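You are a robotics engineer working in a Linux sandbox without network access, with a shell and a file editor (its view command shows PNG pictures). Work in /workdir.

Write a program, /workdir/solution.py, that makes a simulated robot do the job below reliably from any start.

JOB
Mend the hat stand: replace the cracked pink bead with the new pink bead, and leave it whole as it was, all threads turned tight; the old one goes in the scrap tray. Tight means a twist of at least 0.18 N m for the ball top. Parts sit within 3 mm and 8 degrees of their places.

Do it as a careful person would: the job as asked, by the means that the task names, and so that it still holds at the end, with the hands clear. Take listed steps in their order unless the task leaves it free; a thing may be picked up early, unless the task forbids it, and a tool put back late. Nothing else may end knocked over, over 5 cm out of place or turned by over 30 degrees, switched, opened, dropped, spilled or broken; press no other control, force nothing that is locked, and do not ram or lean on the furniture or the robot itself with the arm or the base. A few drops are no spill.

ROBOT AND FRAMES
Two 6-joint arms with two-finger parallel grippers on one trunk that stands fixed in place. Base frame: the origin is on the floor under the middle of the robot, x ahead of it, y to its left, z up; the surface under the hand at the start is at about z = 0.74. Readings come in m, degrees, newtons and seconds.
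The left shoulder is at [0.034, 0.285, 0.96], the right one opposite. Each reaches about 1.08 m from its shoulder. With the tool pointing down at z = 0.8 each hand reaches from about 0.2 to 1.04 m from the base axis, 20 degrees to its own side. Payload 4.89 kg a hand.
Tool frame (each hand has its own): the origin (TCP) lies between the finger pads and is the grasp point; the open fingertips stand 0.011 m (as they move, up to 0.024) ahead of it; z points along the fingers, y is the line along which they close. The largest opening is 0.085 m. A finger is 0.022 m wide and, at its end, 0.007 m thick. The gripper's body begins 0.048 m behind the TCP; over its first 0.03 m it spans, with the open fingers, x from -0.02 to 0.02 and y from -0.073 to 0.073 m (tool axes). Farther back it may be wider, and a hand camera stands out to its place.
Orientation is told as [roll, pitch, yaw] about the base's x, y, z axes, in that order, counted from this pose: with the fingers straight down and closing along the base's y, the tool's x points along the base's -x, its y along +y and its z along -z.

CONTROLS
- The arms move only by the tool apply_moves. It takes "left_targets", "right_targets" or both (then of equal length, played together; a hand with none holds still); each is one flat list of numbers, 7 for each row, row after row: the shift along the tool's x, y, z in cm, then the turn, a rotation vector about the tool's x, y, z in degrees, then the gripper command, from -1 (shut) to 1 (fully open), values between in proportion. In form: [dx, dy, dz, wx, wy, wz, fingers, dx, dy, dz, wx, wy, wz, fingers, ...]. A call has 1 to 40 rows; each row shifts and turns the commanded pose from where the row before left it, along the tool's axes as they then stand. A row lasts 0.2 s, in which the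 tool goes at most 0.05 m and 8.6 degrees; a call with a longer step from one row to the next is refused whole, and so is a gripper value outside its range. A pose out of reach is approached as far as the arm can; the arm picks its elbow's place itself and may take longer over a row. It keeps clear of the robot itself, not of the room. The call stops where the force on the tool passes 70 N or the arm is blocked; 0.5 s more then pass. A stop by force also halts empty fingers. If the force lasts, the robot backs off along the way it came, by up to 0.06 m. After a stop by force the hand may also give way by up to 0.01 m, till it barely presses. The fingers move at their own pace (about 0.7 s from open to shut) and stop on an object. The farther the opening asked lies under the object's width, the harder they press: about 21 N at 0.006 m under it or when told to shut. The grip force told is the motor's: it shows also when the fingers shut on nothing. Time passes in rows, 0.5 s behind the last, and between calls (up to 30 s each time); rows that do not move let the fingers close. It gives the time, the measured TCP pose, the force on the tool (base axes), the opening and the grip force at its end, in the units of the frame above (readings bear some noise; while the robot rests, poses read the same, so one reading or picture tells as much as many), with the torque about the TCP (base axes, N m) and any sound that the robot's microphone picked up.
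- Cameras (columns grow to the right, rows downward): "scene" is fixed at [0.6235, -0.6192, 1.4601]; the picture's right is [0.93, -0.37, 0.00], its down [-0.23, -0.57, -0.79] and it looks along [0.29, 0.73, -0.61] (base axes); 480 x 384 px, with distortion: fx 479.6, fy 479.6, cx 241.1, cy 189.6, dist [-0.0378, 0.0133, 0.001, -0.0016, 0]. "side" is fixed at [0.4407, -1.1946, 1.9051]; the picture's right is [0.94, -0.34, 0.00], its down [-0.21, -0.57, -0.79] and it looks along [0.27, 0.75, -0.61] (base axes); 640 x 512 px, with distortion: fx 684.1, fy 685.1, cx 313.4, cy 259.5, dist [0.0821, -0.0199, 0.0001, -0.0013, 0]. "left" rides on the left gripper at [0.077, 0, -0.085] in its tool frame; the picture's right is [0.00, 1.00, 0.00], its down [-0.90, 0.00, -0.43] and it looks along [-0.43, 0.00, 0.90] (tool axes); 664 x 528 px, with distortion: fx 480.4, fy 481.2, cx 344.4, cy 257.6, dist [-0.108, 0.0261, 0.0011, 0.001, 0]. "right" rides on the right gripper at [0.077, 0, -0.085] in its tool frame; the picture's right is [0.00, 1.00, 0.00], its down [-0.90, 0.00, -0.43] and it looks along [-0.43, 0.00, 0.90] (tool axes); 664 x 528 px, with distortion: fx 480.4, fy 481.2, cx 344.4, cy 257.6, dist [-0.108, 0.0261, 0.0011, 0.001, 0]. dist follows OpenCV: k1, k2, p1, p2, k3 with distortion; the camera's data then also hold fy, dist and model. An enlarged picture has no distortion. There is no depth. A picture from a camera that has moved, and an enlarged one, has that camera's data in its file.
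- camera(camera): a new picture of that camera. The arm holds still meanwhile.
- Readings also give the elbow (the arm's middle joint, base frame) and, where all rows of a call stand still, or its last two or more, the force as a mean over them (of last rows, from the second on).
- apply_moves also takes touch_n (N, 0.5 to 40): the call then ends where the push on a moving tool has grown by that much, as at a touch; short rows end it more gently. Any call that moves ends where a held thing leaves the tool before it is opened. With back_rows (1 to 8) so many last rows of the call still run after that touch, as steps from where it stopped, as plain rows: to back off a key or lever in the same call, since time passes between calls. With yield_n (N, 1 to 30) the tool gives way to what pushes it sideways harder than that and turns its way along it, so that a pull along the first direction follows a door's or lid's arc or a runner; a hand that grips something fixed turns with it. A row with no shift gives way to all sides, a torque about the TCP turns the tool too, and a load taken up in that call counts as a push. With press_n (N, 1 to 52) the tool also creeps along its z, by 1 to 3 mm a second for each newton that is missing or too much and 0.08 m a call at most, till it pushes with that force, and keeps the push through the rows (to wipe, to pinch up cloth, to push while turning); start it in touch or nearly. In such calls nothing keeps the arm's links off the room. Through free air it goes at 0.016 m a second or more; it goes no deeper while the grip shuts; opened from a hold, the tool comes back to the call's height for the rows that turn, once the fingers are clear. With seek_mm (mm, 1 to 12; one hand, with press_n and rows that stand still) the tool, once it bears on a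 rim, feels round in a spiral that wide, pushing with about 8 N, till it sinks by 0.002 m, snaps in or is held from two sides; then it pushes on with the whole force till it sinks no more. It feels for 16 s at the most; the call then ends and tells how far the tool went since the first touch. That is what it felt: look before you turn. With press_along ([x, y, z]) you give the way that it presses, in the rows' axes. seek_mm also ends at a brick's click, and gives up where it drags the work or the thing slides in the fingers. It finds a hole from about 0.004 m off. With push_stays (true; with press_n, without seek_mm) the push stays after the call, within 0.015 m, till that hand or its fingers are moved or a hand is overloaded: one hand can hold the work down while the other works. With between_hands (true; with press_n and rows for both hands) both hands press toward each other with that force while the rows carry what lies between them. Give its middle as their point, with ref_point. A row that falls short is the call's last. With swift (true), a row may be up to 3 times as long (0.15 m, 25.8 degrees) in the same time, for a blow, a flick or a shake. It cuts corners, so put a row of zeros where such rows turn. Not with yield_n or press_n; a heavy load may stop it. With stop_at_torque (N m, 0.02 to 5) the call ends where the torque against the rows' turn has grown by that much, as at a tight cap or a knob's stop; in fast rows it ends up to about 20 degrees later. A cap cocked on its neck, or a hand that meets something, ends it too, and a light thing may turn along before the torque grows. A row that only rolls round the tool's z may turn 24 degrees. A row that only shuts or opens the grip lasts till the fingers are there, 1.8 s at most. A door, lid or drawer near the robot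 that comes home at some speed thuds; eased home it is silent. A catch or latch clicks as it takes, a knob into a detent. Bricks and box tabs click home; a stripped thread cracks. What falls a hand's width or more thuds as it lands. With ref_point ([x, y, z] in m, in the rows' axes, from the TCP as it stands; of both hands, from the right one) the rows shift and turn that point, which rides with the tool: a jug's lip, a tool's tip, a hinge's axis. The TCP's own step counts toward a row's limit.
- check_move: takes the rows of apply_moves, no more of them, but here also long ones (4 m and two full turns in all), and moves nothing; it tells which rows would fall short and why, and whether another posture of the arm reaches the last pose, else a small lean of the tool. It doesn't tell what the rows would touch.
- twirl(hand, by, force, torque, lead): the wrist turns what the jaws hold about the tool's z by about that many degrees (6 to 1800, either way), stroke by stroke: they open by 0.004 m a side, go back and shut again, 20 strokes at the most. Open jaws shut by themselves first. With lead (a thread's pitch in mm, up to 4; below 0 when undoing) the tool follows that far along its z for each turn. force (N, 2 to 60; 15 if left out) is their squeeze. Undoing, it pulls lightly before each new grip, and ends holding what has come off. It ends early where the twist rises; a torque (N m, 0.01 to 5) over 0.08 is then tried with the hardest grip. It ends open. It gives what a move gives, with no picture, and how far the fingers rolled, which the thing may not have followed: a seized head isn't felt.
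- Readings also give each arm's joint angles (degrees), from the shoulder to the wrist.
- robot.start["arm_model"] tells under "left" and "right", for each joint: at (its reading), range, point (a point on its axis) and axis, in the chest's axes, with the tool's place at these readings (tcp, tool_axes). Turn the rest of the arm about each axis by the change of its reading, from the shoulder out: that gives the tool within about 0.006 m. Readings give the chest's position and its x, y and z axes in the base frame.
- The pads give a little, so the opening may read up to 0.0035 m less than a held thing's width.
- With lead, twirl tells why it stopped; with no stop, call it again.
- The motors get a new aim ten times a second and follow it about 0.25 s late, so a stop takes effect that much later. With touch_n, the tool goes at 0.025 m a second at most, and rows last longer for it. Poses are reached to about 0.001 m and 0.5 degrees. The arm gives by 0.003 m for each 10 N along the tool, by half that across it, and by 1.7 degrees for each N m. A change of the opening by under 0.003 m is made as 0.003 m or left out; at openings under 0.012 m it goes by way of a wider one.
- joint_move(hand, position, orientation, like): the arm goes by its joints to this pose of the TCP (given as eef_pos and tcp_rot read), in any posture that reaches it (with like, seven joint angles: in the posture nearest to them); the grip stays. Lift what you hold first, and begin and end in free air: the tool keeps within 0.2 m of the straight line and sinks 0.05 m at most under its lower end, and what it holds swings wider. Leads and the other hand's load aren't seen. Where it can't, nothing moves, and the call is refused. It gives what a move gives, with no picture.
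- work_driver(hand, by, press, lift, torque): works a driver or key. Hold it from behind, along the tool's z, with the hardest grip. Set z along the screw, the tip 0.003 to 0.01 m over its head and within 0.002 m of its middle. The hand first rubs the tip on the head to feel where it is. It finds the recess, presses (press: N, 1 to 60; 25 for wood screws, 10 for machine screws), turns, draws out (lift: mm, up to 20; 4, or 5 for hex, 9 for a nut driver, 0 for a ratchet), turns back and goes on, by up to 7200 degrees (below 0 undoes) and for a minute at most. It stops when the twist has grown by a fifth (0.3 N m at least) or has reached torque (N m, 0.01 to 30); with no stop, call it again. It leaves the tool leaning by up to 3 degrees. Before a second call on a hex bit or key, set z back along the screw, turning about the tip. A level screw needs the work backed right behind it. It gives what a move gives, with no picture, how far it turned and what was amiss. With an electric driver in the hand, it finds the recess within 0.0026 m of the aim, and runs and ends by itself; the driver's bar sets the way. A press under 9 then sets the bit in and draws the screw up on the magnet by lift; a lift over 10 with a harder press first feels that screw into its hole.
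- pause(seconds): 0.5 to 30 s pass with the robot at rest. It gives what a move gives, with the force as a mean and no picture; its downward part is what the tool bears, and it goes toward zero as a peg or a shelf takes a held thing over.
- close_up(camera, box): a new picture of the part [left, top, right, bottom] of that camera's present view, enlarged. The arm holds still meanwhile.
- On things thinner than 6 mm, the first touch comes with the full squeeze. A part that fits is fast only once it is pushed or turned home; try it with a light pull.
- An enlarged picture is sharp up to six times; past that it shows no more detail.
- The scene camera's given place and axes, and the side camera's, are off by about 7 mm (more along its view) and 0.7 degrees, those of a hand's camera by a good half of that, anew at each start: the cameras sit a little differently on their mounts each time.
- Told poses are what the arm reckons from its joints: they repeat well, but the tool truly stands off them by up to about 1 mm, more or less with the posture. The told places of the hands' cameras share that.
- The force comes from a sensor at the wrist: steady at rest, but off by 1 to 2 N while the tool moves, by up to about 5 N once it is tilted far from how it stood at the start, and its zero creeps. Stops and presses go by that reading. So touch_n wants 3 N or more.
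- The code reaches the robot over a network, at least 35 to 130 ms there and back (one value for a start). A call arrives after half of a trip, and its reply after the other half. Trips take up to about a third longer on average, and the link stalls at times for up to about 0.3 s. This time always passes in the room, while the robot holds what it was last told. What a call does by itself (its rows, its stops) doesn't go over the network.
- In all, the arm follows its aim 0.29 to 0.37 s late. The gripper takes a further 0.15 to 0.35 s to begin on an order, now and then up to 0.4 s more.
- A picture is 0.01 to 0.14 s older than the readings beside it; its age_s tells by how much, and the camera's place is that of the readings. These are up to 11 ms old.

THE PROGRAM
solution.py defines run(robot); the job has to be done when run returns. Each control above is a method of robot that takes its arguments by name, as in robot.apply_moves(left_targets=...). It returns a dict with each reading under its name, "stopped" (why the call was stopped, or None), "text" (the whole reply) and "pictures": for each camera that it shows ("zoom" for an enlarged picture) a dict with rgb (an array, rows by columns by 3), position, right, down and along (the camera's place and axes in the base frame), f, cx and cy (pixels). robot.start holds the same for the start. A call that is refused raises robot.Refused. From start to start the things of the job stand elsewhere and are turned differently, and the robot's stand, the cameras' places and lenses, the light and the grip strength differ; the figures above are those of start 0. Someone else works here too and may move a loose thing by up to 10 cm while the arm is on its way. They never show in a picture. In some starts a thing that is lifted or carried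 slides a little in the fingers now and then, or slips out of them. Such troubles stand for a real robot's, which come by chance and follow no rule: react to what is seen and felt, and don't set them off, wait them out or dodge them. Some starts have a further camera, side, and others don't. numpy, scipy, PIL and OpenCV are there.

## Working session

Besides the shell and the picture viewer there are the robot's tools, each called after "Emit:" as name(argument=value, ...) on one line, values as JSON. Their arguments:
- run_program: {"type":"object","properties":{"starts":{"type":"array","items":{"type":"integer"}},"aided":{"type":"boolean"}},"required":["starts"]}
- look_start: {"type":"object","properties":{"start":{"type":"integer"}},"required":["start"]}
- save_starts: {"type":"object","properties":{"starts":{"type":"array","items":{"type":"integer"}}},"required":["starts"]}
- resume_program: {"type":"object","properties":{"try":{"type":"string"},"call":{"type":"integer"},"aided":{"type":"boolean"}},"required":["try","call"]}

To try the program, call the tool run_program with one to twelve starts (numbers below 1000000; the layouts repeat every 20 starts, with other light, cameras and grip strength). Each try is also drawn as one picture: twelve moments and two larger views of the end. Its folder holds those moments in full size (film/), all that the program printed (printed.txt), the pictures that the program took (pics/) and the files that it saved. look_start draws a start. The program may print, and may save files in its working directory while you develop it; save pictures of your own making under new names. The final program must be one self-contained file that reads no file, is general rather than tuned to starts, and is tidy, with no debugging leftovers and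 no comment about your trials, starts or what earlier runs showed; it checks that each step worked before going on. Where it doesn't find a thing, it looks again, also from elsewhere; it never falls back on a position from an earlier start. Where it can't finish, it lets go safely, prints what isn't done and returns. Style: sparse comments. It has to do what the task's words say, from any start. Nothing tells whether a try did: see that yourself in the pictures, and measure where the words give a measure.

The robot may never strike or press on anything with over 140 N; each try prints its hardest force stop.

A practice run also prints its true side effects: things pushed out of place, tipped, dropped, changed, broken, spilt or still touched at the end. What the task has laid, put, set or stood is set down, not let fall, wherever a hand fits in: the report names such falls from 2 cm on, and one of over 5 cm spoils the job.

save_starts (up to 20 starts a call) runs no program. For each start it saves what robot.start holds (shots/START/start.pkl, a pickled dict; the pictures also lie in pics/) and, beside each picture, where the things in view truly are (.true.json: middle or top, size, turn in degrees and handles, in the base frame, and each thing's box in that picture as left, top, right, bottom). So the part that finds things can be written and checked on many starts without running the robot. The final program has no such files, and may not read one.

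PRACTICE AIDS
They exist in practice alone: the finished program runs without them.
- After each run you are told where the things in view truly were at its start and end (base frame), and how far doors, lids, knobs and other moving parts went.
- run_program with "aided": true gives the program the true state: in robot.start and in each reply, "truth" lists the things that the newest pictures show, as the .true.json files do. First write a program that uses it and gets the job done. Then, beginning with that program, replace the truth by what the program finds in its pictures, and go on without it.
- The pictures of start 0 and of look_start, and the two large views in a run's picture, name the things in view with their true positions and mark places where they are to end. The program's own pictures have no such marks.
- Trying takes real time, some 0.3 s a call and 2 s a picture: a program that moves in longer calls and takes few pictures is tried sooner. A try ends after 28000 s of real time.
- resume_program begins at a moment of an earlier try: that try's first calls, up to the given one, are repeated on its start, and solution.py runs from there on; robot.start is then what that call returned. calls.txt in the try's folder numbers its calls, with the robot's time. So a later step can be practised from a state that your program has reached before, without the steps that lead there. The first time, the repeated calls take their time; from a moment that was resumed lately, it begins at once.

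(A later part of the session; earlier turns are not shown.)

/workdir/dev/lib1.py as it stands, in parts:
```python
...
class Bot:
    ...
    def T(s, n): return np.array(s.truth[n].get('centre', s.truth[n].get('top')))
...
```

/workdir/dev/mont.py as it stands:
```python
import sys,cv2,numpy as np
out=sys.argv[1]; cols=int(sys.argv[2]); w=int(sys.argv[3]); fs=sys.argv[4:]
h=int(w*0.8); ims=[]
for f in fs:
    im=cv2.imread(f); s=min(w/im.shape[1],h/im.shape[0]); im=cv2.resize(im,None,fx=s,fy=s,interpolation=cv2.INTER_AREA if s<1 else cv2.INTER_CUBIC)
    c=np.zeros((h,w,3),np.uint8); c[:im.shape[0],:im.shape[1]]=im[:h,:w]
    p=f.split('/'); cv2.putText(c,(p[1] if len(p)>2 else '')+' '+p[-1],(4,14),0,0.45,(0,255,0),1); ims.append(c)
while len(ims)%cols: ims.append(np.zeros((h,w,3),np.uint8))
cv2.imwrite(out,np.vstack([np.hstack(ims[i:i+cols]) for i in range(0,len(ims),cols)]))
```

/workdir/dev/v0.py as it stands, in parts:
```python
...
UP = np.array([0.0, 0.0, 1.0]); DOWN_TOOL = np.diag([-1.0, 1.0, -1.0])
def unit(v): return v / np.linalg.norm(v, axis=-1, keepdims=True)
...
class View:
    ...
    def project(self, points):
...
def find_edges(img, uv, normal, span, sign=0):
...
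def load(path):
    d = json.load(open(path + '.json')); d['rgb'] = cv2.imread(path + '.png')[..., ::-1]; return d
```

View /workdir/my/a.png

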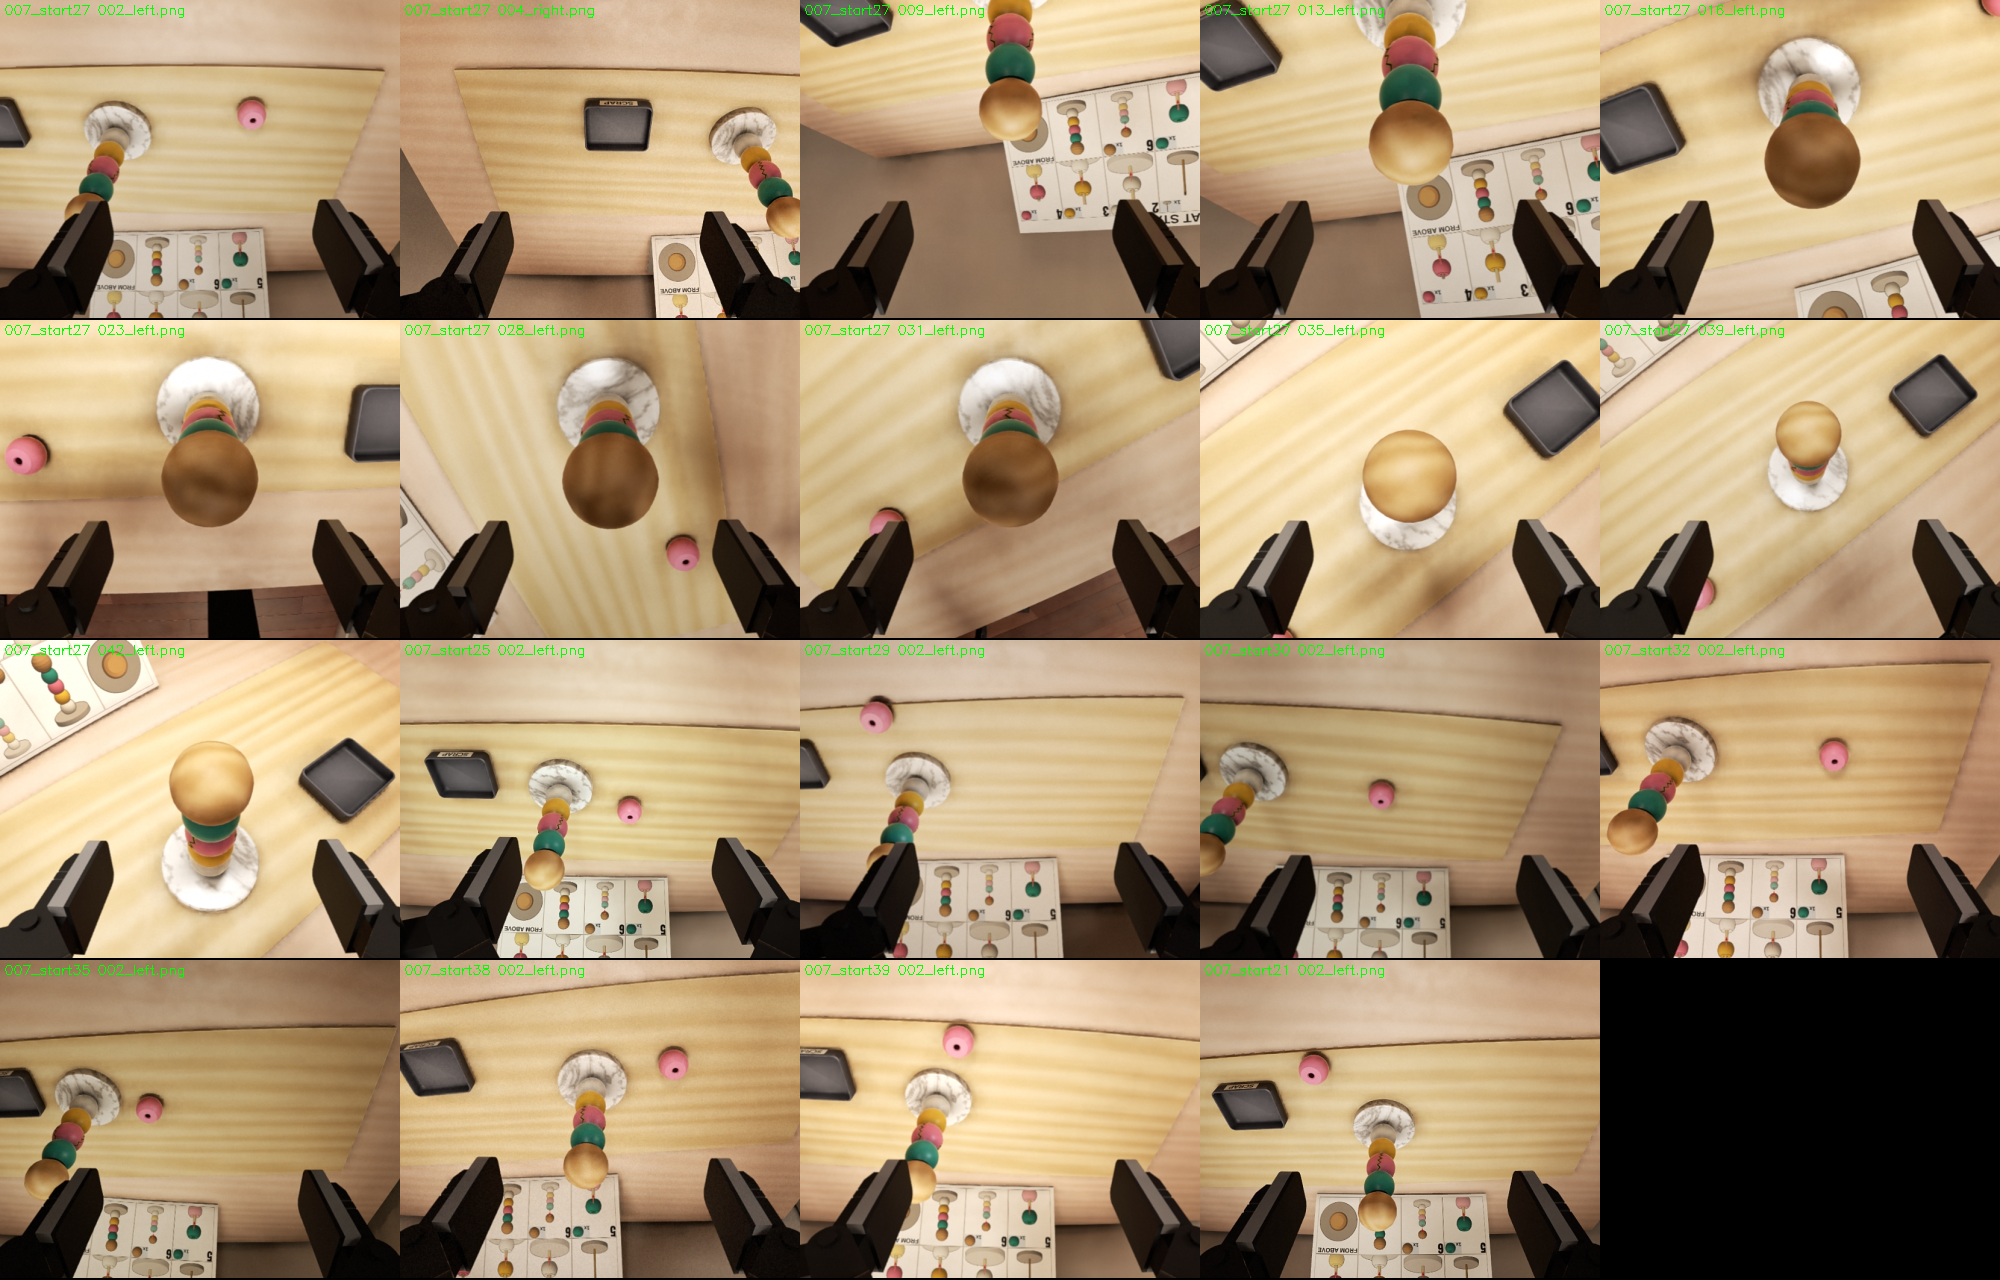

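```bash
cd /workdir && cat > dev/t_told.py <<'EOF'
import sys,glob; sys.path.insert(0,'dev')
from v0 import *
np.set_printoptions(precision=2,suppress=True,linewidth=200)
for f in sorted(glob.glob('runs/007*/log.pkl'))[:5]:
    L=pickle.load(open(f,'rb')); print(f,len(L))
    for e in L:
        pic=e['pic']; A=np.array([pic['right'],pic['down'],pic['along']])
        print('  ',e['side'],e['tag'],e['R'].T@(pic['position']-e['p'])*1000,np.degrees(Rot.from_matrix(A@e['R']).as_rotvec()),e['w'],pic['age_s'],pic['f'],pic['cx'],pic['cy'])
print(L[0]['pic'].keys(), L[0]['pic']['position'],L[0]['pic']['right'])
print(L[-1]['truth'])
EOF
python dev/t_told.py
```

```text
runs/007_start21/log.pkl 12
   left survey [ 77.24  -0.04 -84.64] [ 19.98  20.08 -88.41] 0.0851 0.041 480.4 344.4 257.6
   right survey [ 76.84  -0.5  -84.22] [ 19.95  20.02 -88.45] 0.0851 0.025 480.4 344.4 257.6
   left ball [ 76.81  -0.14 -84.87] [ 19.97  19.95 -88.4 ] 0.0851 0.044 480.4 344.4 257.6
   left ball [ 77.03  -0.11 -84.61] [ 19.95  20.02 -88.38] 0.0851 0.02 480.4 344.4 257.6
   left ball [ 77.21   0.12 -84.4 ] [ 19.94  19.99 -88.41] 0.0851 0.038 480.4 344.4 257.6
   left ball [ 76.83  -0.55 -84.77] [ 20.01  20.02 -88.41] 0.0851 0.02 480.4 344.4 257.6
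   left ball [ 76.72  -0.27 -84.8 ] [ 20.01  19.99 -88.46] 0.0851 0.035 480.4 344.4 257.6
   left ball [ 77.01   0.32 -84.67] [ 19.96  20.07 -88.46] 0.0851 0.027 480.4 344.4 257.6
   left ball [ 76.5    0.15 -84.64] [ 19.96  20.05 -88.4 ] 0.0851 0.043 480.4 344.4 257.6
   left ball [ 76.71   0.29 -84.63] [ 20.01  20.05 -88.4 ] 0.0851 0.037 480.4 344.4 257.6
   left ball [ 76.97   0.1  -84.48] [ 20.01  20.02 -88.39] 0.0851 0.05 480.4 344.4 257.6
   left ball [ 76.67   0.11 -84.99] [ 20.    19.92 -88.41] 0.0851 0.022 480.4 344.4 257.6
runs/007_start23/log.pkl 2
   left survey [ 77.21  -0.34 -84.74] [ 20.1   20.08 -88.45] 0.0851 0.026 480.4 344.4 257.6
   right survey [ 76.48  -1.36 -84.33] [ 20.07  19.93 -88.4 ] 0.0851 0.022 480.4 344.4 257.6
runs/007_start25/log.pkl 12
   left survey [ 76.44  -0.68 -84.53] [ 20.01  20.03 -88.38] 0.0851 0.03 480.4 344.4 257.6
   right survey [ 75.5    0.56 -79.86] [ 19.98  20.04 -88.46] 0.0851 0.046 480.4 344.4 257.6
   left ball [ 76.64  -0.28 -84.42] [ 19.95  19.97 -88.44] 0.0851 0.041 480.4 344.4 257.6
   left ball [ 76.35  -0.03 -84.49] [ 19.93  20.   -88.44] 0.0851 0.025 480.4 344.4 257.6
   left ball [ 76.43  -0.02 -84.6 ] [ 19.98  19.98 -88.4 ] 0.0851 0.02 480.4 344.4 257.6
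   left ball [ 76.95   0.39 -84.77] [ 19.99  19.97 -88.45] 0.0851 0.029 480.4 344.4 257.6
   left ball [ 77.1    0.14 -84.37] [ 20.03  20.03 -88.41] 0.0851 0.047 480.4 344.4 257.6
   left ball [ 77.38  -0.36 -84.7 ] [ 19.96  20.05 -88.41] 0.0851 0.022 480.4 344.4 257.6
   left ball [ 77.02   0.27 -84.63] [ 19.96  19.99 -88.4 ] 0.0851 0.02 480.4 344.4 257.6
   left ball [ 77.27   0.33 -84.46] [ 20.02  20.06 -88.46] 0.0851 0.025 480.4 344.4 257.6
   left ball [ 77.19   0.17 -84.17] [ 20.04  20.03 -88.48] 0.0851 0.029 480.4 344.4 257.6
   left ball [ 76.92  -0.07 -84.34] [ 20.03  19.95 -88.45] 0.0851 0.034 480.4 344.4 257.6
runs/007_start27/log.pkl 12
   left survey [ 76.97   0.55 -84.81] [ 19.97  20.01 -88.14] 0.0853 0.091 480.4 344.4 257.6
   right survey [ 78.09  -0.42 -84.93] [ 19.97  19.97 -88.21] 0.0853 0.085 480.4 344.4 257.6
   left ball [ 77.25   0.45 -85.03] [ 20.15  19.97 -88.22] 0.0853 0.089 480.4 344.4 257.6
   left ball [ 77.02   0.53 -84.87] [ 20.07  19.96 -88.19] 0.0853 0.086 480.4 344.4 257.6
   left ball [ 77.26   0.31 -84.8 ] [ 20.03  20.09 -88.12] 0.0853 0.068 480.4 344.4 257.6
   left ball [ 77.03  -0.43 -84.96] [ 20.17  19.94 -88.18] 0.0853 0.067 480.4 344.4 257.6
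   left ball [ 76.71  -0.36 -84.74] [ 20.03  19.78 -88.25] 0.0853 0.081 480.4 344.4 257.6
   left ball [ 76.8    0.29 -84.53] [ 19.95  19.94 -88.15] 0.0853 0.097 480.4 344.4 257.6
   left ball [ 76.38  -0.48 -84.53] [ 20.01  19.78 -88.22] 0.0853 0.071 480.4 344.4 257.6
   left ball [ 76.35  -0.12 -85.01] [ 19.93  19.94 -88.15] 0.0853 0.089 480.4 344.4 257.6
   left ball [ 76.66  -0.42 -84.94] [ 19.86  19.95 -88.17] 0.0853 0.086 480.4 344.4 257.6
   left ball [ 76.72  -0.19 -84.91] [ 19.86  19.89 -88.23] 0.0853 0.082 480.4 344.4 257.6
runs/007_start29/log.pkl 12
   left survey [ 76.91  -0.32 -84.62] [ 19.96  20.   -88.43] 0.0851 0.111 480.4 344.4 257.6
   right survey [ 76.01  -0.75 -84.48] [ 20.01  20.06 -88.43] 0.0851 0.095 480.4 344.4 257.6
   left ball [ 76.95  -0.47 -84.59] [ 20.02  20.11 -88.41] 0.0851 0.095 480.4 344.4 257.6
   left ball [ 76.87  -0.29 -84.82] [ 20.    20.15 -88.44] 0.0851 0.098 480.4 344.4 257.6
   left ball [ 76.6   -0.31 -84.6 ] [ 20.02  20.06 -88.42] 0.0851 0.111 480.4 344.4 257.6
   left ball [ 76.14  -0.02 -84.77] [ 20.05  19.94 -88.43] 0.0851 0.098 480.4 344.4 257.6
   left ball [ 76.66   0.59 -84.5 ] [ 19.93  19.99 -88.44] 0.0851 0.11 480.4 344.4 257.6
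   left ball [ 77.    0.  -84.6] [ 19.92  20.01 -88.47] 0.0851 0.095 480.4 344.4 257.6
   left ball [ 76.99   0.65 -84.6 ] [ 19.89  20.   -88.46] 0.0851 0.117 480.4 344.4 257.6
   left ball [ 76.7    0.16 -84.34] [ 19.9   19.98 -88.44] 0.0851 0.119 480.4 344.4 257.6
   left ball [ 76.91   0.54 -84.55] [ 19.91  20.   -88.41] 0.0851 0.089 480.4 344.4 257.6
   left ball [ 76.73   0.07 -84.45] [ 19.97  19.92 -88.43] 0.0851 0.106 480.4 344.4 257.6
dict_keys(['position', 'right', 'down', 'along', 'f', 'cx', 'cy', 'fy', 'dist', 'model', 'age_s', 'rgb']) [0.5  0.2  1.16] [-0.  1.  0.]
{'hat stand foot': {'name': 'hat stand foot', 'centre': [0.818, 0.035, 0.835], 'size': [0.116, 0.116, 0.172], 'yaw': -115.0, 'tilt': 0, 'foot_top_z': [0.749, 0.921]}, 'white bead': {'name': 'white bead', 'centre': [0.818, 0.035, 0.785], 'size': [0.045, 0.043, 0.036], 'yaw': -115.0, 'tilt': 0, 'foot_top_z': [0.767, 0.803]}, 'yellow bead': {'name': 'yellow bead', 'centre': [0.818, 0.035, 0.821], 'size': [0.045, 0.043, 0.036], 'yaw': -115.0, 'tilt': 0, 'foot_top_z': [0.803, 0.839]}, 'pink bead': {'name': 'pink bead', 'centre': [0.689, -0.003, 0.767], 'size': [0.045, 0.043, 0.036], 'yaw': -25.0, 'tilt': 0, 'foot_top_z': [0.749, 0.785]}, 'teal bead': {'name': 'teal bead', 'centre': [0.818, 0.035, 0.893], 'size': [0.045, 0.043, 0.036], 'yaw': -115.0, 'tilt': 0, 'foot_top_z': [0.875, 0.911]}, 'ball top': {'name': 'ball top', 'centre': [0.818, 0.035, 0.937], 'size': [0.055, 0.055, 0.052], 'yaw': -115.0, 'tilt': 0, 'foot_top_z': [0.911, 0.962]}, 'cracked pink bead': {'name': 'cracked pink bead', 'centre': [0.818, 0.035, 0.857], 'size': [0.045, 0.043, 0.036], 'yaw': -115.0, 'tilt': 0, 'foot_top_z': [0.839, 0.875]}, 'scrap': {'name': 'scrap', 'top': [0.777, -0.19, 0.753], 'size': [0.104, 0.084], 'yaw': -88.0},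 'scrap tray': {'name': 'scrap tray', 'centre': [0.777, -0.19, 0.761], 'size': [0.11, 0.09, 0.025], 'yaw': -88.0, 'tilt': 0, 'foot_top_z': [0.749, 0.774]}, 'mending board': {'name': 'mending board', 'centre': [0.851, 0.012, 0.744], 'size': [0.92, 0.35, 0.009], 'yaw': -88.0, 'tilt': 0, 'foot_top_z': [0.74, 0.749]}, 'hat stand leaflet': {'name': 'hat stand leaflet', 'centre': [1.159, 0.104, 0.873], 'size': [0.42, 0.193, 0.265], 'yaw': -88.0, 'tilt': 0, 'foot_top_z': [0.74, 1.005]}}
```

```bash
cd /workdir && cat > dev/t_ba.py <<'EOF'
import sys,glob; sys.path.insert(0,'dev')
from v0 import *
np.set_printoptions(precision=2,suppress=True,linewidth=200)
def sphere_outline(v,c,r,n=90):
    d=c-v.eye; L=np.linalg.norm(d); d=d/L
    a=unit(np.cross(d,v.axes[1])); b=np.cross(d,a); t=np.linspace(0,2*np.pi,n,endpoint=False)[:,None]
    m=np.cos(t)*a+np.sin(t)*b; s=r/L
    N=np.sqrt(1-s*s)*m-s*d
    return N
def logimg(v): return cv2.GaussianBlur(np.log(v.rgb+12),(0,0),0.7)
def frompose(e):
    pic=dict(e['pic']); pic['position']=e['p']+e['R']@[0.07685,0,-0.0846]
    A=np.array([[0,1,0],[-0.9026,0,-0.4304],[-0.4304,0,0.9026]])@e['R'].T
    pic['right'],pic['down'],pic['along']=A; return pic
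out={}
for f in sorted(glob.glob('runs/007*/log.pkl')):
    L=pickle.load(open(f,'rb'))
    if len(L)<12: continue
    T=L[-1]['truth']; c0=np.array(T['ball top']['centre']); c0[2]=0.935
    for mode in ('cam','tcp'):
        pics=[e['pic'] if mode=='cam' else frompose(e) for e in L[2:]]
        imgs=[logimg(View(p)) for p in pics]
        x=np.r_[np.zeros(6),c0,0.0275,0.0565]
        for span in (22,10,5,3):
            obs=[]
            for p,im in zip(pics,imgs):
                v=View(p,x[:6]); N=sphere_outline(v,x[6:9],x[9]); N=N[N[:,2]>-0.6]
                P=x[6:9]+x[9]*N; uv=v.project(P); n=unit(v.project(P+1e-4*N)-uv)
                e,pw=find_edges(im,uv,n,span)
                t=np.linspace(0,2*np.pi,60,endpoint=False); M=np.c_[np.cos(t),np.sin(t),0*t]
                cf=np.r_[x[6:8],0.7655]; Pf=cf+M*x[10]; uf=v.project(Pf); nf=unit(v.project(Pf+1e-4*M)-uf)
                ok=(np.abs(M@unit(np.cross(v.eye-cf,UP)))>0.8)&(uf[:,1]>10)&(uf[:,1]<400)&(np.linalg.norm(np.cross(unit(Pf-v.eye),x[6:9]-v.eye),axis=1)>0.033)
                if ok.sum()>3: ef,_=find_edges(im,uf[ok],nf[ok],span)
                else: ok[:]=False; ef=uf[ok]
                obs.append((p,N,e,n,M[ok],ef,nf[ok]))
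            def fun(x):
                r=[]
                for p,N,e,n,M,ef,nf in obs:
                    v=View(p,x[:6]); r.append(((v.project(x[6:9]+x[9]*N)-e)*n).sum(1))
                    r.append(0.5*((v.project(np.r_[x[6:8],0.7655]+x[10]*M)-ef)*nf).sum(1))
                return np.concatenate(r+[x[:3]/0.003,x[3:6]/0.005])
            o=least_squares(fun,x,loss='cauchy',f_scale=max(span/5,0.8),x_scale=0.001); x=o.x
        print(f[9:17],mode,x[:3]*1000,np.degrees(x[3:6]),(x[6:9]-c0)*1000,x[9:]*1000,'medres',np.median(abs(o.fun)).round(2))
        if mode=='cam': out[f]=x
        if mode=='cam' and '27' in f:
            ims=[]
            for p,N,e,n,M,ef,nf in obs:
                im=p['rgb'].copy(); v=View(p,x[:6])
                for u in np.r_[v.project(x[6:9]+x[9]*N),v.project(np.r_[x[6:8],0.7655]+x[10]*M)]: cv2.circle(im,tuple(np.round(u).astype(int)),1,(0,255,0),-1)
                ims.append(im[30:430,170:520])
            cv2.imwrite('my/a.png',np.vstack([np.hstack(ims[:5]),np.hstack(ims[5:])])[...,::-1])
pickle.dump(out,open('my/ba.pkl','wb'))
EOF
time python dev/t_ba.py
```

```text
start21/ cam [ 0.16 -1.32  2.89] [-0.17 -0.21 -0.13] [-0.23 -0.08  1.63] [27.55 57.11] medres 0.34
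start21/ tcp [-0.1  -1.23  2.62] [-0.23 -0.25 -0.09] [ 0.17 -0.07  1.49] [27.61 57.13] medres 0.34
start25/ cam [-3.74  2.72 -4.32] [-0.05  0.19  0.28] [-0.06  0.08  1.2 ] [27.48 57.05] medres 0.36
start25/ tcp [-3.7   2.64 -4.5 ] [-0.01  0.2   0.26] [-0.34  0.34  1.36] [27.48 57.06] medres 0.37
start27/ cam [-2.54  1.33 -2.16] [ 0.38 -0.05 -0.18] [0.66 0.68 1.45] [28.04 57.67] medres 0.53
start27/ tcp [-2.09  2.58  0.77] [-0.01 -0.   -0.19] [0.61 0.44 1.48] [27.54 57.17] medres 0.39
start29/ cam [-3.64  1.2  -1.57] [-0.12  0.14  0.04] [0.1  0.11 2.02] [27.43 57.14] medres 0.42
start29/ tcp [-3.67  1.66 -0.96] [-0.21  0.16  0.03] [-0.04  0.62  2.02] [27.34 57.03] medres 0.45
start30/ cam [-4.02  3.42 -2.12] [-0.07 -0.54 -0.22] [-0.3  -1.32  0.84] [27.51 56.9 ] medres 0.36
start30/ tcp [-4.04  3.06 -3.06] [ 0.03 -0.55 -0.23] [ 1.   -0.63  0.75] [27.69 57.06] medres 0.35
start32/ cam [-1.15 -0.39  6.46] [-0.82  0.03 -0.02] [-0.32  0.85  1.44] [27.1  56.91] medres 0.43
start32/ tcp [-1.15 -0.47  5.77] [-0.8   0.05 -0.03] [-0.08 -0.57  1.74] [27.17 57.03] medres 0.43
start35/ cam [0.3  0.81 0.37] [-0.2  -0.21  0.22] [ 1.01 -0.06  1.27] [27.34 56.97] medres 0.41
start35/ tcp [0.39 0.52 0.51] [-0.16 -0.19  0.22] [0.1  0.07 1.17] [27.34 56.97] medres 0.38
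start38/ cam [2.32 2.66 2.15] [0.4  0.24 0.29] [-0.47  0.05  1.35] [27.56 57.18] medres 0.36
start38/ tcp [1.98 2.79 3.15] [0.37 0.15 0.29] [-0.5   0.03  1.31] [27.39 57.02] medres 0.41
start39/ cam [-1.57  2.76  0.45] [-0.05 -0.06  0.06] [0.32 1.03 2.49] [27.49 57.4 ] medres 0.38
start39/ tcp [-1.82  2.76 -0.02] [-0.04 -0.12  0.02] [0.25 0.92 2.52] [27.53 57.44] medres 0.41
real	0m11.126s
user	0m21.363s
sys	0m0.429s
```

View /workdir/my/a.png

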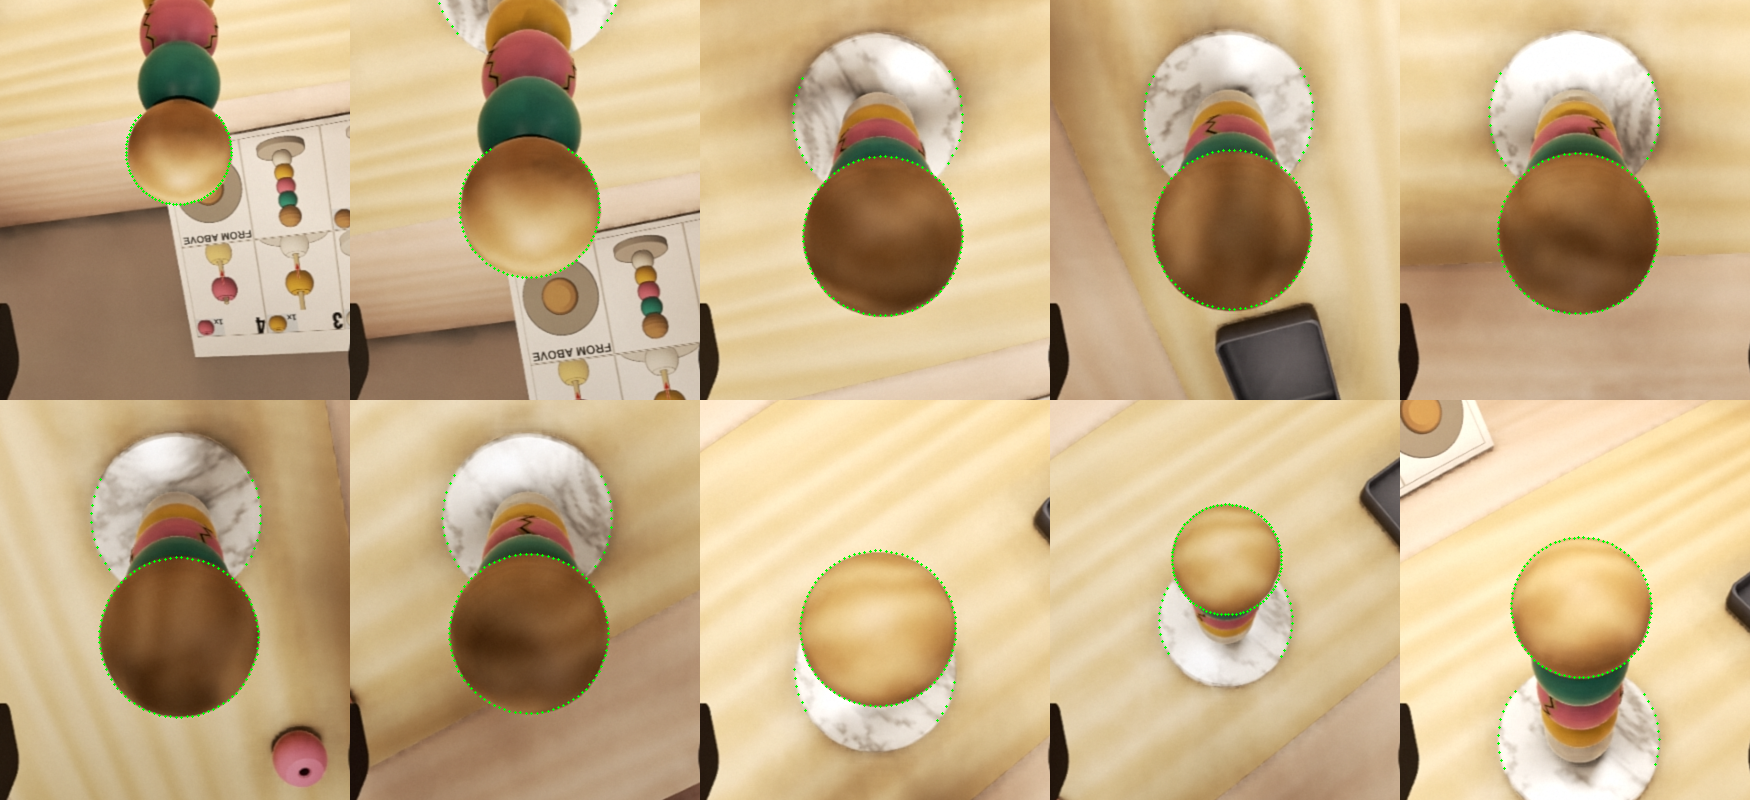

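```bash
cd /workdir && sed -i "s/if mode=='cam': out\[f\]=x/if mode=='tcp': out[f]=x/" dev/t_ba.py && python dev/t_ba.py >/dev/null && cat > dev/t_f2.py <<'EOF'
import sys,glob; sys.path.insert(0,'dev')
from v0 import *
np.set_printoptions(precision=2,suppress=True,linewidth=200)
ba=pickle.load(open('my/ba.pkl','rb'))
def toolpic(pic):
    pic=dict(pic); pic['position']=np.array([0.07685,0,-0.0846]); pic['right'],pic['down'],pic['along']=np.array([[0,1,0],[-0.9026,0,-0.4304],[-0.4304,0,0.9026]]); return pic
ims=[]
for f in list(ba)[:2]:
    L=pickle.load(open(f,'rb')); e=L[4]; v=View(toolpic(e['pic']),ba[f][:6])
    S=4; im=cv2.resize((255*(v.rgb/255)**0.6).astype(np.uint8),None,fx=S,fy=S,interpolation=cv2.INTER_CUBIC)
    for s in (1,-1):
        for x in (-0.011,0.011):
            for y in (0.0425,0.05):
                for z in (0.011,-0.0265):
                    u=(v.project(np.array([x,y*s,z]))+0.5)*S; cv2.circle(im,tuple(u.astype(int)),3,(0,255,0),-1)
    ims.append(np.hstack([im[310*S:,0:230*S],im[310*S:,480*S:]]))
cv2.imwrite('my/a.png',np.vstack(ims)[...,::-1])
EOF
python dev/t_f2.py
```

```text
(no output)
```

View /workdir/my/a.png

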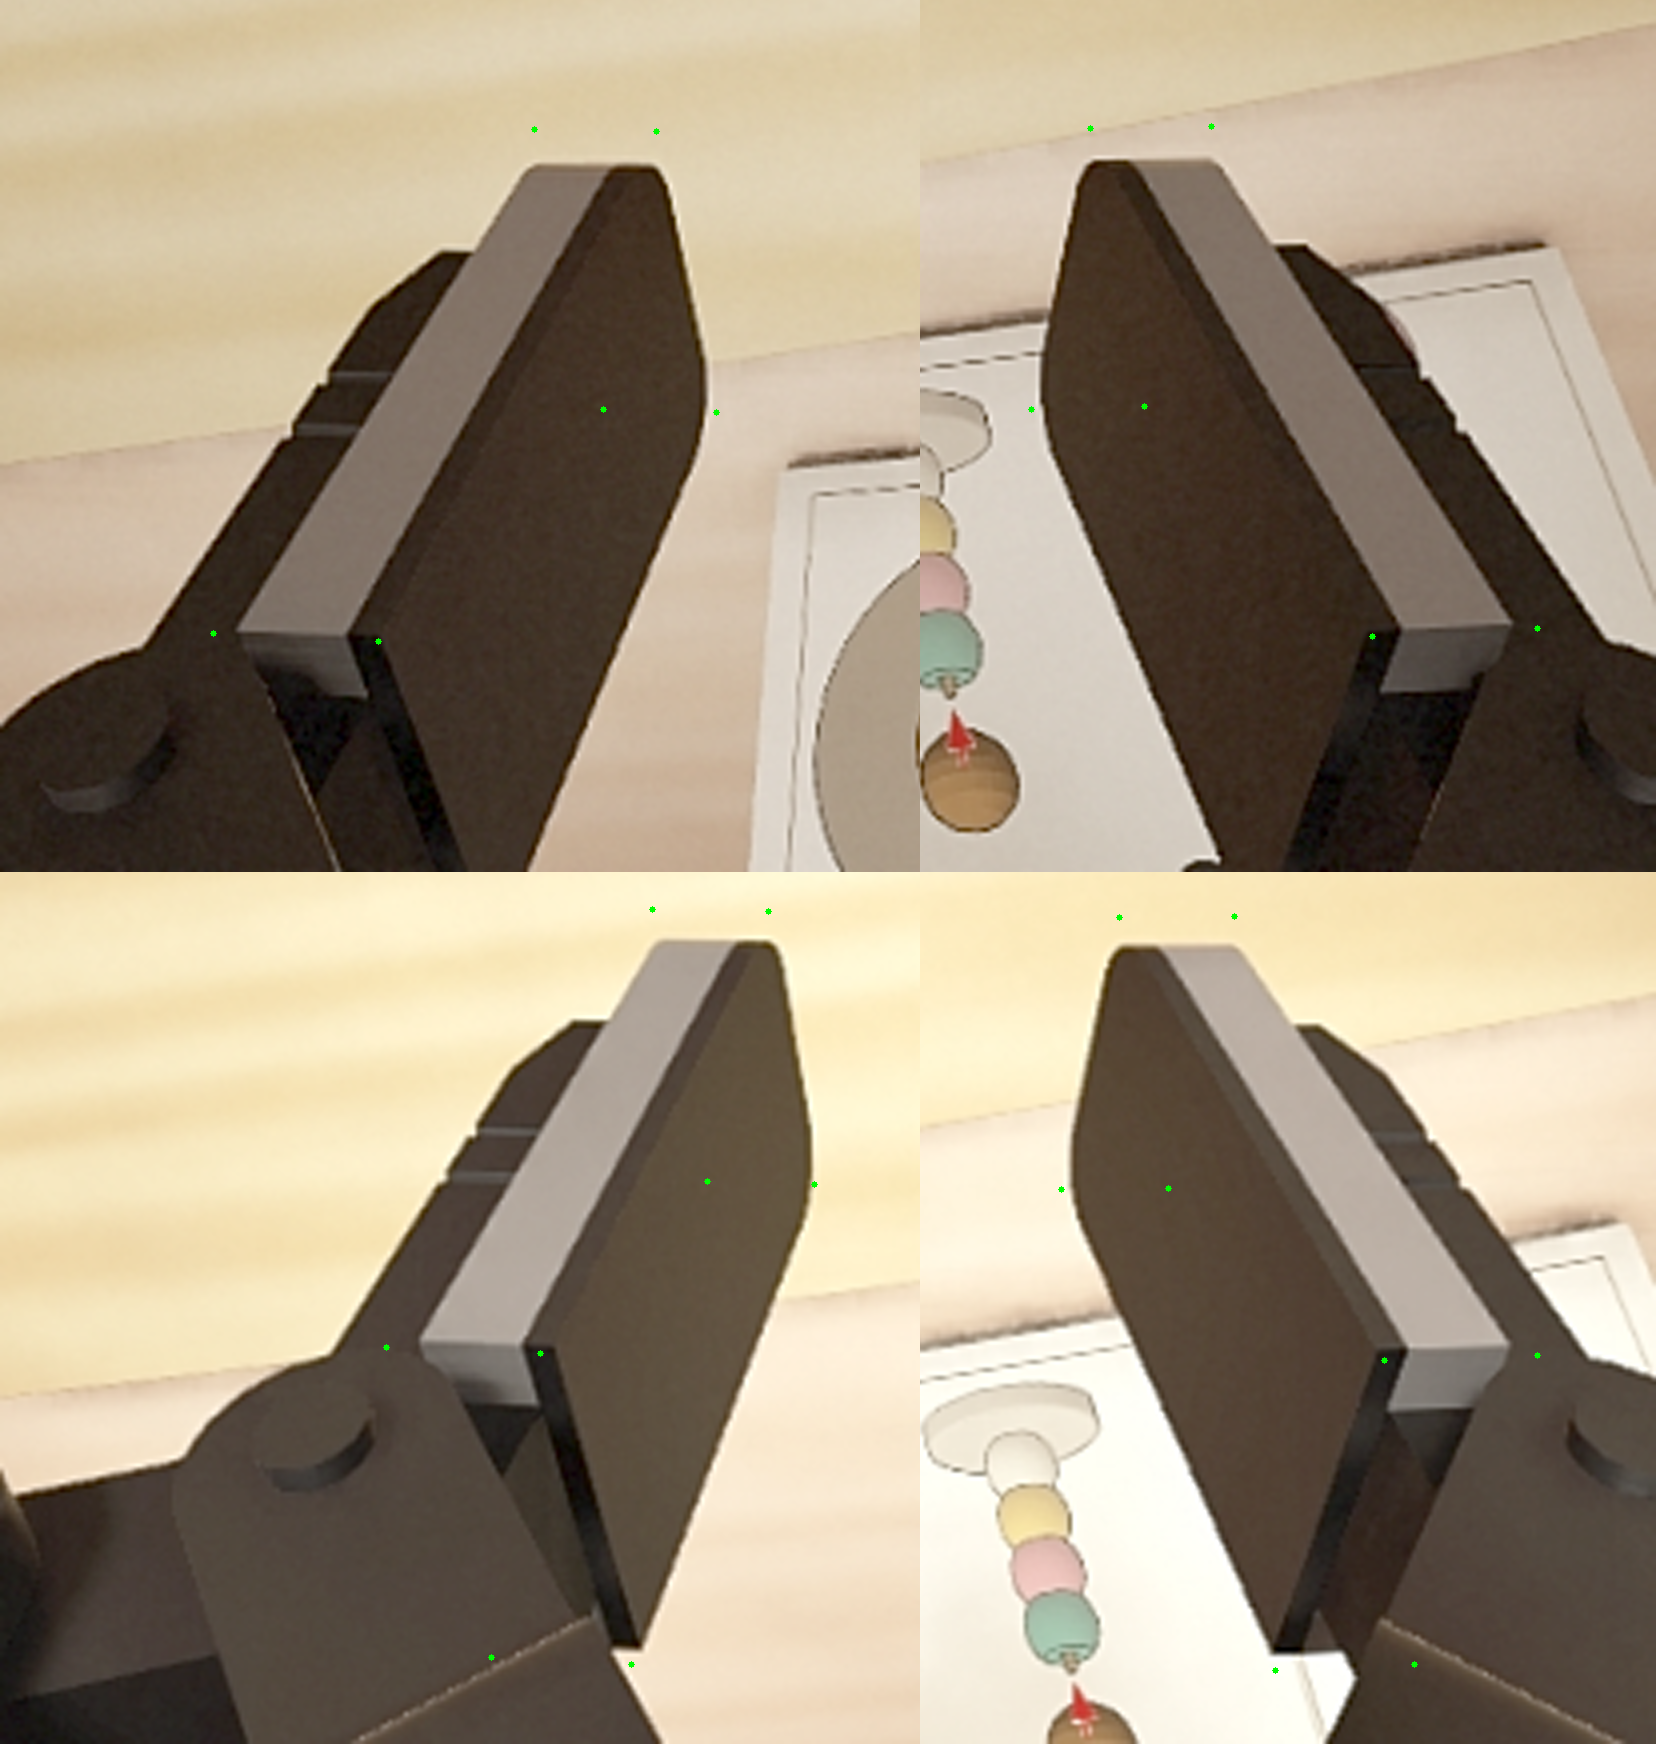

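```bash
cd /workdir && cat > dev/t_f3.py <<'EOF'
import sys,glob; sys.path.insert(0,'dev')
from v0 import *
np.set_printoptions(precision=2,suppress=True,linewidth=200)
ba=pickle.load(open('my/ba.pkl','rb'))
def toolpic(pic):
    pic=dict(pic); pic['position']=np.array([0.07685,0,-0.0846]); pic['right'],pic['down'],pic['along']=np.array([[0,1,0],[-0.9026,0,-0.4304],[-0.4304,0,0.9026]]); return pic
def edges(q,w):
    xf,zt,zc,yo=q; yi=w/2
    E=[((xf,yi,0.002),(xf,yi,-0.02),12),((-0.005,yi,zt),(0.006,yi,zt),10),((0.0095,yi+0.001,zc),(0.0095,yi+0.005,zc),8),((0.011,yi+yo,0.006),(0.011,yi+yo,0.002),5)]
    P=[];T=[];I=[]
    for s in (1,-1):
        for k,(a,b,n) in enumerate(E):
            a=np.array(a)*[1,s,1]; b=np.array(b)*[1,s,1]
            P+=list(np.linspace(a,b,n)); T+=[unit(b-a)]*n; I+=[k]*n
    return np.array(P),np.array(T),np.array(I)
def meanimg(pics): return cv2.GaussianBlur(np.mean([p['rgb'].mean(2) for p in pics],0).astype(np.float32),(0,0),0.5)
def normals(v,P,T):
    uv=v.project(P); n=unit(v.project(P+1e-4*T)-uv)[:,::-1]*[1,-1]
    cen=v.project(np.array([[0,0.046*np.sign(p[1]),-0.005] for p in P]))
    return uv,n*np.sign(((uv-cen)*n).sum(1))[:,None]
Q=np.array([-0.011,0.0108,0.0095,0.0065]); D=[]
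for f in ba:
    L=pickle.load(open(f,'rb')); D.append((f,toolpic(L[2]['pic']),[e['pic'] for e in L[2:]],L[2]['w']))
qs=[]
for f,pic,pics,w in D:
    v=View(pic,ba[f][:6]); g=meanimg(pics); q=Q.copy()
    for span in (8,4,3):
        P,T,I=edges(q,w); uv,n=normals(v,P,T); e,_=find_edges(g,uv,n,span,1)
        o=least_squares(lambda q:((v.project(edges(q,w)[0])-e)*n).sum(1),q,loss='soft_l1',x_scale=1e-3); q=o.x
    print(f[9:16],w,q*1000,[round(float(np.median(o.fun[(I==k)&(np.sign(P[:,1])==s)])),1) for s in (1,-1) for k in range(4)]); qs.append(q)
Q=np.mean(qs,0); print(Q*1000)
def calib(pic,pics,w):
    g=meanimg(pics); m=np.zeros(6); P,T,I=edges(Q,w)
    for span in (35,14,6,3):
        uv,n=normals(View(pic,m),P,T); e,pw=find_edges(g,uv,n,span,1)
        f=lambda m:np.r_[((View(pic,m).project(P)-e)*n).sum(1),m[:3]/0.003,m[3:]/0.004]
        o=least_squares(f,m,loss='cauchy',f_scale=span/5,x_scale=0.001); m=o.x
    return m,o.fun[:len(P)]
for f,pic,pics,w in D:
  for ps in (pics,pics[2:3]):
    m,r=calib(pic,ps,w); a,b=View(pic,m),View(pic,ba[f][:6])
    err=lambda X:(a.eye+((X-b.eye)@b.axes.T)@a.axes-X)*1000
    print(f[9:16],m[:3]*1000,np.degrees(m[3:]),'err tcp',err(np.zeros(3)),'err 65',err(np.array([0,0,0.065])),'res',np.median(abs(r)).round(2))
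EOF
python dev/t_f3.py
```

```text
start21 0.0851 [-10.97  11.25   9.73   6.48] [-0.1, -0.2, -0.3, 0.1, 0.0, 0.2, 0.3, -0.1]
start25 0.0851 [-11.24  11.81   9.94   6.22] [0.7, 0.5, -0.2, -0.6, -0.9, -0.6, 0.1, 0.6]
start27 0.0853 [-11.08  11.11   9.45   6.3 ] [0.6, 0.2, -0.5, -0.5, -0.6, -0.2, 0.4, 0.5]
start29 0.0851 [-11.58  11.99   9.58   5.86] [0.2, -0.1, -0.5, 0.0, -0.2, 0.1, 0.4, -0.0]
start30 0.0851 [-10.63  11.01   9.98   6.71] [-0.1, -0.3, -0.2, 0.1, 0.1, 0.3, 0.2, -0.1]
start32 0.0851 [-12.    12.57   9.55   5.53] [0.2, -0.3, -0.1, -0.1, -0.0, 0.2, 0.0, 0.0]
start35 0.0851 [-11.5   12.37  10.01   5.98] [0.4, -0.1, -0.4, -0.4, -0.4, 0.1, 0.4, 0.4]
start38 0.0851 [-11.32  12.12  10.09   6.12] [-0.0, -0.1, 0.1, -0.0, 0.1, 0.0, -0.2, 0.0]
start39 0.0851 [-10.82  10.85   9.49   6.43] [-0.1, -0.0, 0.1, 0.1, 0.1, -0.0, -0.1, -0.1]
[-11.24  11.68   9.76   6.18]
start21 [ 0.37 -1.58  3.32] [ 0.01 -0.09 -0.2 ] err tcp [-0.32  0.09  0.46] err 65 [-0.59 -0.02  0.45] res 0.07
start21 [ 0.28 -1.57  3.29] [ 0.01 -0.12 -0.18] err tcp [-0.32  0.07  0.42] err 65 [-0.59 -0.02  0.42] res 0.06
start25 [-4.14  2.56 -4.6 ] [0.07 0.07 0.22] err tcp [-0.   -0.2  -0.17] err 65 [-0.09 -0.05 -0.18] res 0.06
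start25 [-4.21  2.55 -4.6 ] [0.08 0.05 0.23] err tcp [-0.01 -0.22 -0.18] err 65 [-0.1  -0.04 -0.19] res 0.09
start27 [-2.09  2.4   1.35] [ 0.03 -0.   -0.32] err tcp [-0.15 -0.08  0.54] err 65 [-0.2  -0.02  0.54] res 0.04
start27 [-2.18  2.42  1.34] [ 0.02 -0.02 -0.3 ] err tcp [-0.15 -0.13  0.54] err 65 [-0.19 -0.05  0.53] res 0.05
start29 [-3.72  1.13 -1.3 ] [-0.04  0.11 -0.07] err tcp [ 0.37 -0.01 -0.33] err 65 [ 0.17  0.09 -0.33] res 0.11
start29 [-3.85  1.14 -1.3 ] [-0.04  0.07 -0.04] err tcp [ 0.36 -0.04 -0.32] err 65 [ 0.16  0.08 -0.33] res 0.11
start30 [-3.62  3.3  -2.16] [ 0.04 -0.42 -0.32] err tcp [-0.62  0.12  0.7 ] err 65 [-0.62  0.03  0.69] res 0.06
start30 [-3.52  3.3  -2.18] [ 0.06 -0.39 -0.33] err tcp [-0.64  0.15  0.66] err 65 [-0.66  0.04  0.66] res 0.06
start32 [-1.25 -0.55  4.54] [-0.94 -0.01 -0.07] err tcp [ 0.8  -0.   -0.91] err 65 [ 0.96  0.09 -0.91] res 0.11
start32 [-1.17 -1.03  4.7 ] [-0.65  0.01 -0.11] err tcp [ 0.77  0.02 -0.93] err 65 [ 0.61  0.11 -0.93] res 0.11
start35 [ 0.76  0.34 -0.13] [-0.04 -0.06  0.04] err tcp [ 0.28  0.02 -0.67] err 65 [ 0.14 -0.03 -0.67] res 0.08
start35 [ 0.94  0.39 -0.13] [-0.05  0.    0.  ] err tcp [ 0.24  0.06 -0.68] err 65 [ 0.11 -0.03 -0.69] res 0.07
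start38 [1.75 3.22 2.6 ] [0.21 0.05 0.33] err tcp [ 0.09 -0.02 -0.47] err 65 [ 0.28  0.06 -0.48] res 0.06
start38 [1.83 2.92 2.67] [0.37 0.09 0.31] err tcp [ 0.08 -0.01 -0.5 ] err 65 [ 0.08  0.05 -0.5 ] res 0.1
start39 [-1.56  2.76  0.88] [-0.05 -0.01  0.01] err tcp [-0.38  0.05  0.82] err 65 [-0.37 -0.06  0.81] res 0.07
start39 [-1.63  2.76  0.87] [-0.05 -0.01  0.02] err tcp [-0.38  0.    0.81] err 65 [-0.37 -0.1   0.81] res 0.08
```

```bash
cd /workdir && ls runs/006_start0/pics | grep -E "left|right" | grep png | tr '\n' ' '; echo; ls runs/006_start3/pics | grep -E "left|right" | grep png | tr '\n' ' '; python dev/mont.py my/a.png 6 330 $(ls runs/006_start0/pics/*left.png runs/006_start0/pics/*right.png | sort | awk 'NR%2==0' | head -29) runs/005_start0/pics/173_zoom.png; cat dev/p4.py | head -60
```

```text
000_left.png 000_right.png 007_left.png 126_left.png 128_left.png 132_left.png 134_left.png 139_left.png 144_left.png 151_left.png 153_left.png 155_left.png 158_left.png 160_left.png 164_left.png 170_left.png 177_left.png 179_left.png 181_left.png 184_left.png 186_left.png 190_left.png 196_left.png 203_left.png 205_left.png 207_left.png 210_left.png 211_left.png 215_left.png 219_left.png 224_left.png 230_left.png 233_left.png 235_left.png 238_left.png 239_left.png 245_left.png 249_left.png 254_left.png 261_left.png 264_left.png 267_left.png 272_left.png 
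000_left.png 000_right.png 007_right.png 309_right.png 311_right.png 315_right.png 317_right.png 321_right.png 326_right.png 332_right.png 334_right.png 336_right.png 338_right.png 340_right.png 345_right.png 351_right.png 357_right.png 359_right.png 361_right.png 364_right.png 366_right.png 370_right.png 376_right.png 382_right.png 384_right.png 386_right.png 389_right.png 390_right.png 396_right.png 399_right.png 404_right.png 407_right.png 409_right.png 411_right.png 414_right.png 415_right.png 418_right.png 421_right.png 426_right.png 433_right.png 435_right.png 438_right.png def run(robot):
    b = Bot(robot); a = b.left; a.g=-1; r=b.right
    TH=('ball top','hat stand foot','teal bead')
    c=np.array([0.856,0.073,0.96])
    a.go(c+[-0.01,0,0.02], yaw=40)
    r.go([0.68,-0.12,1.0],yaw=45,pitch=-50,w=0.085); r.go([0.70,-0.10,0.92],yaw=47,pitch=-75); r.say('r')
    zoom(b,'right',[0.856,0.073,0.94],0.04)
    a.go(c+[-0.06,0.10,0.0], yaw=140)
    b.cam('right')
    r.go([0.6,-0.2,1.05],yaw=20,pitch=-30)
    park=np.array([0.76,0.26,0.749+0.0245])
    a.go([*park[:2],0.95],yaw=0); a.go(park+UP*0.012); a.go(park-UP*0.01,step=0.002,touch_n=4); a.say('touch'); a.still(); b.cam('left'); a.say('down',TH)
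    a.grip(0.07); a.go(a.p+UP*0.06); b.cam('left'); a.say('left',TH)
    a.go([0.76,0.26,1.0]); a.go([0.78,0.1,1.02],yaw=150,pitch=0); a.go(pitch=30)
    t=np.array([0.856,0.073,0.893]); z=rot(150,30)[:,2]
    a.go(t-z*0.08); a.say('pre'); print(posture('left',a.p,a.R)); zoom(b,'left',t+UP*0.02,0.035)
    a.go(t-z*0.006,step=0.02,tail=2); a.say('at'); b.cam('left'); a.grip(0); b.cam('left'); a.say('grip',TH)
    robot.close_up(camera='scene', box=[130, 50, 330, 250])
    a.go(a.p+UP*0.055,step=0.005); b.cam('left'); a.say('up',TH)
    robot.close_up(camera='scene', box=[130, 50, 330, 250])
    p=a.p; a.go(p+[-0.035,0,0]); b.cam('left'); a.say('aside',TH)
    for off in (0.0,0.001,0.002,0.003,-0.002,-0.003):
        a.go(p+[off,0,0],tail=2); a.say(f'over {off}'); a.go(p+[off,0,-0.025],step=0.002,touch_n=3); a.say('ins'); a.still(); b.cam('left'); a.say('ins',TH); a.go(p+[off,0,0],step=0.005)
```

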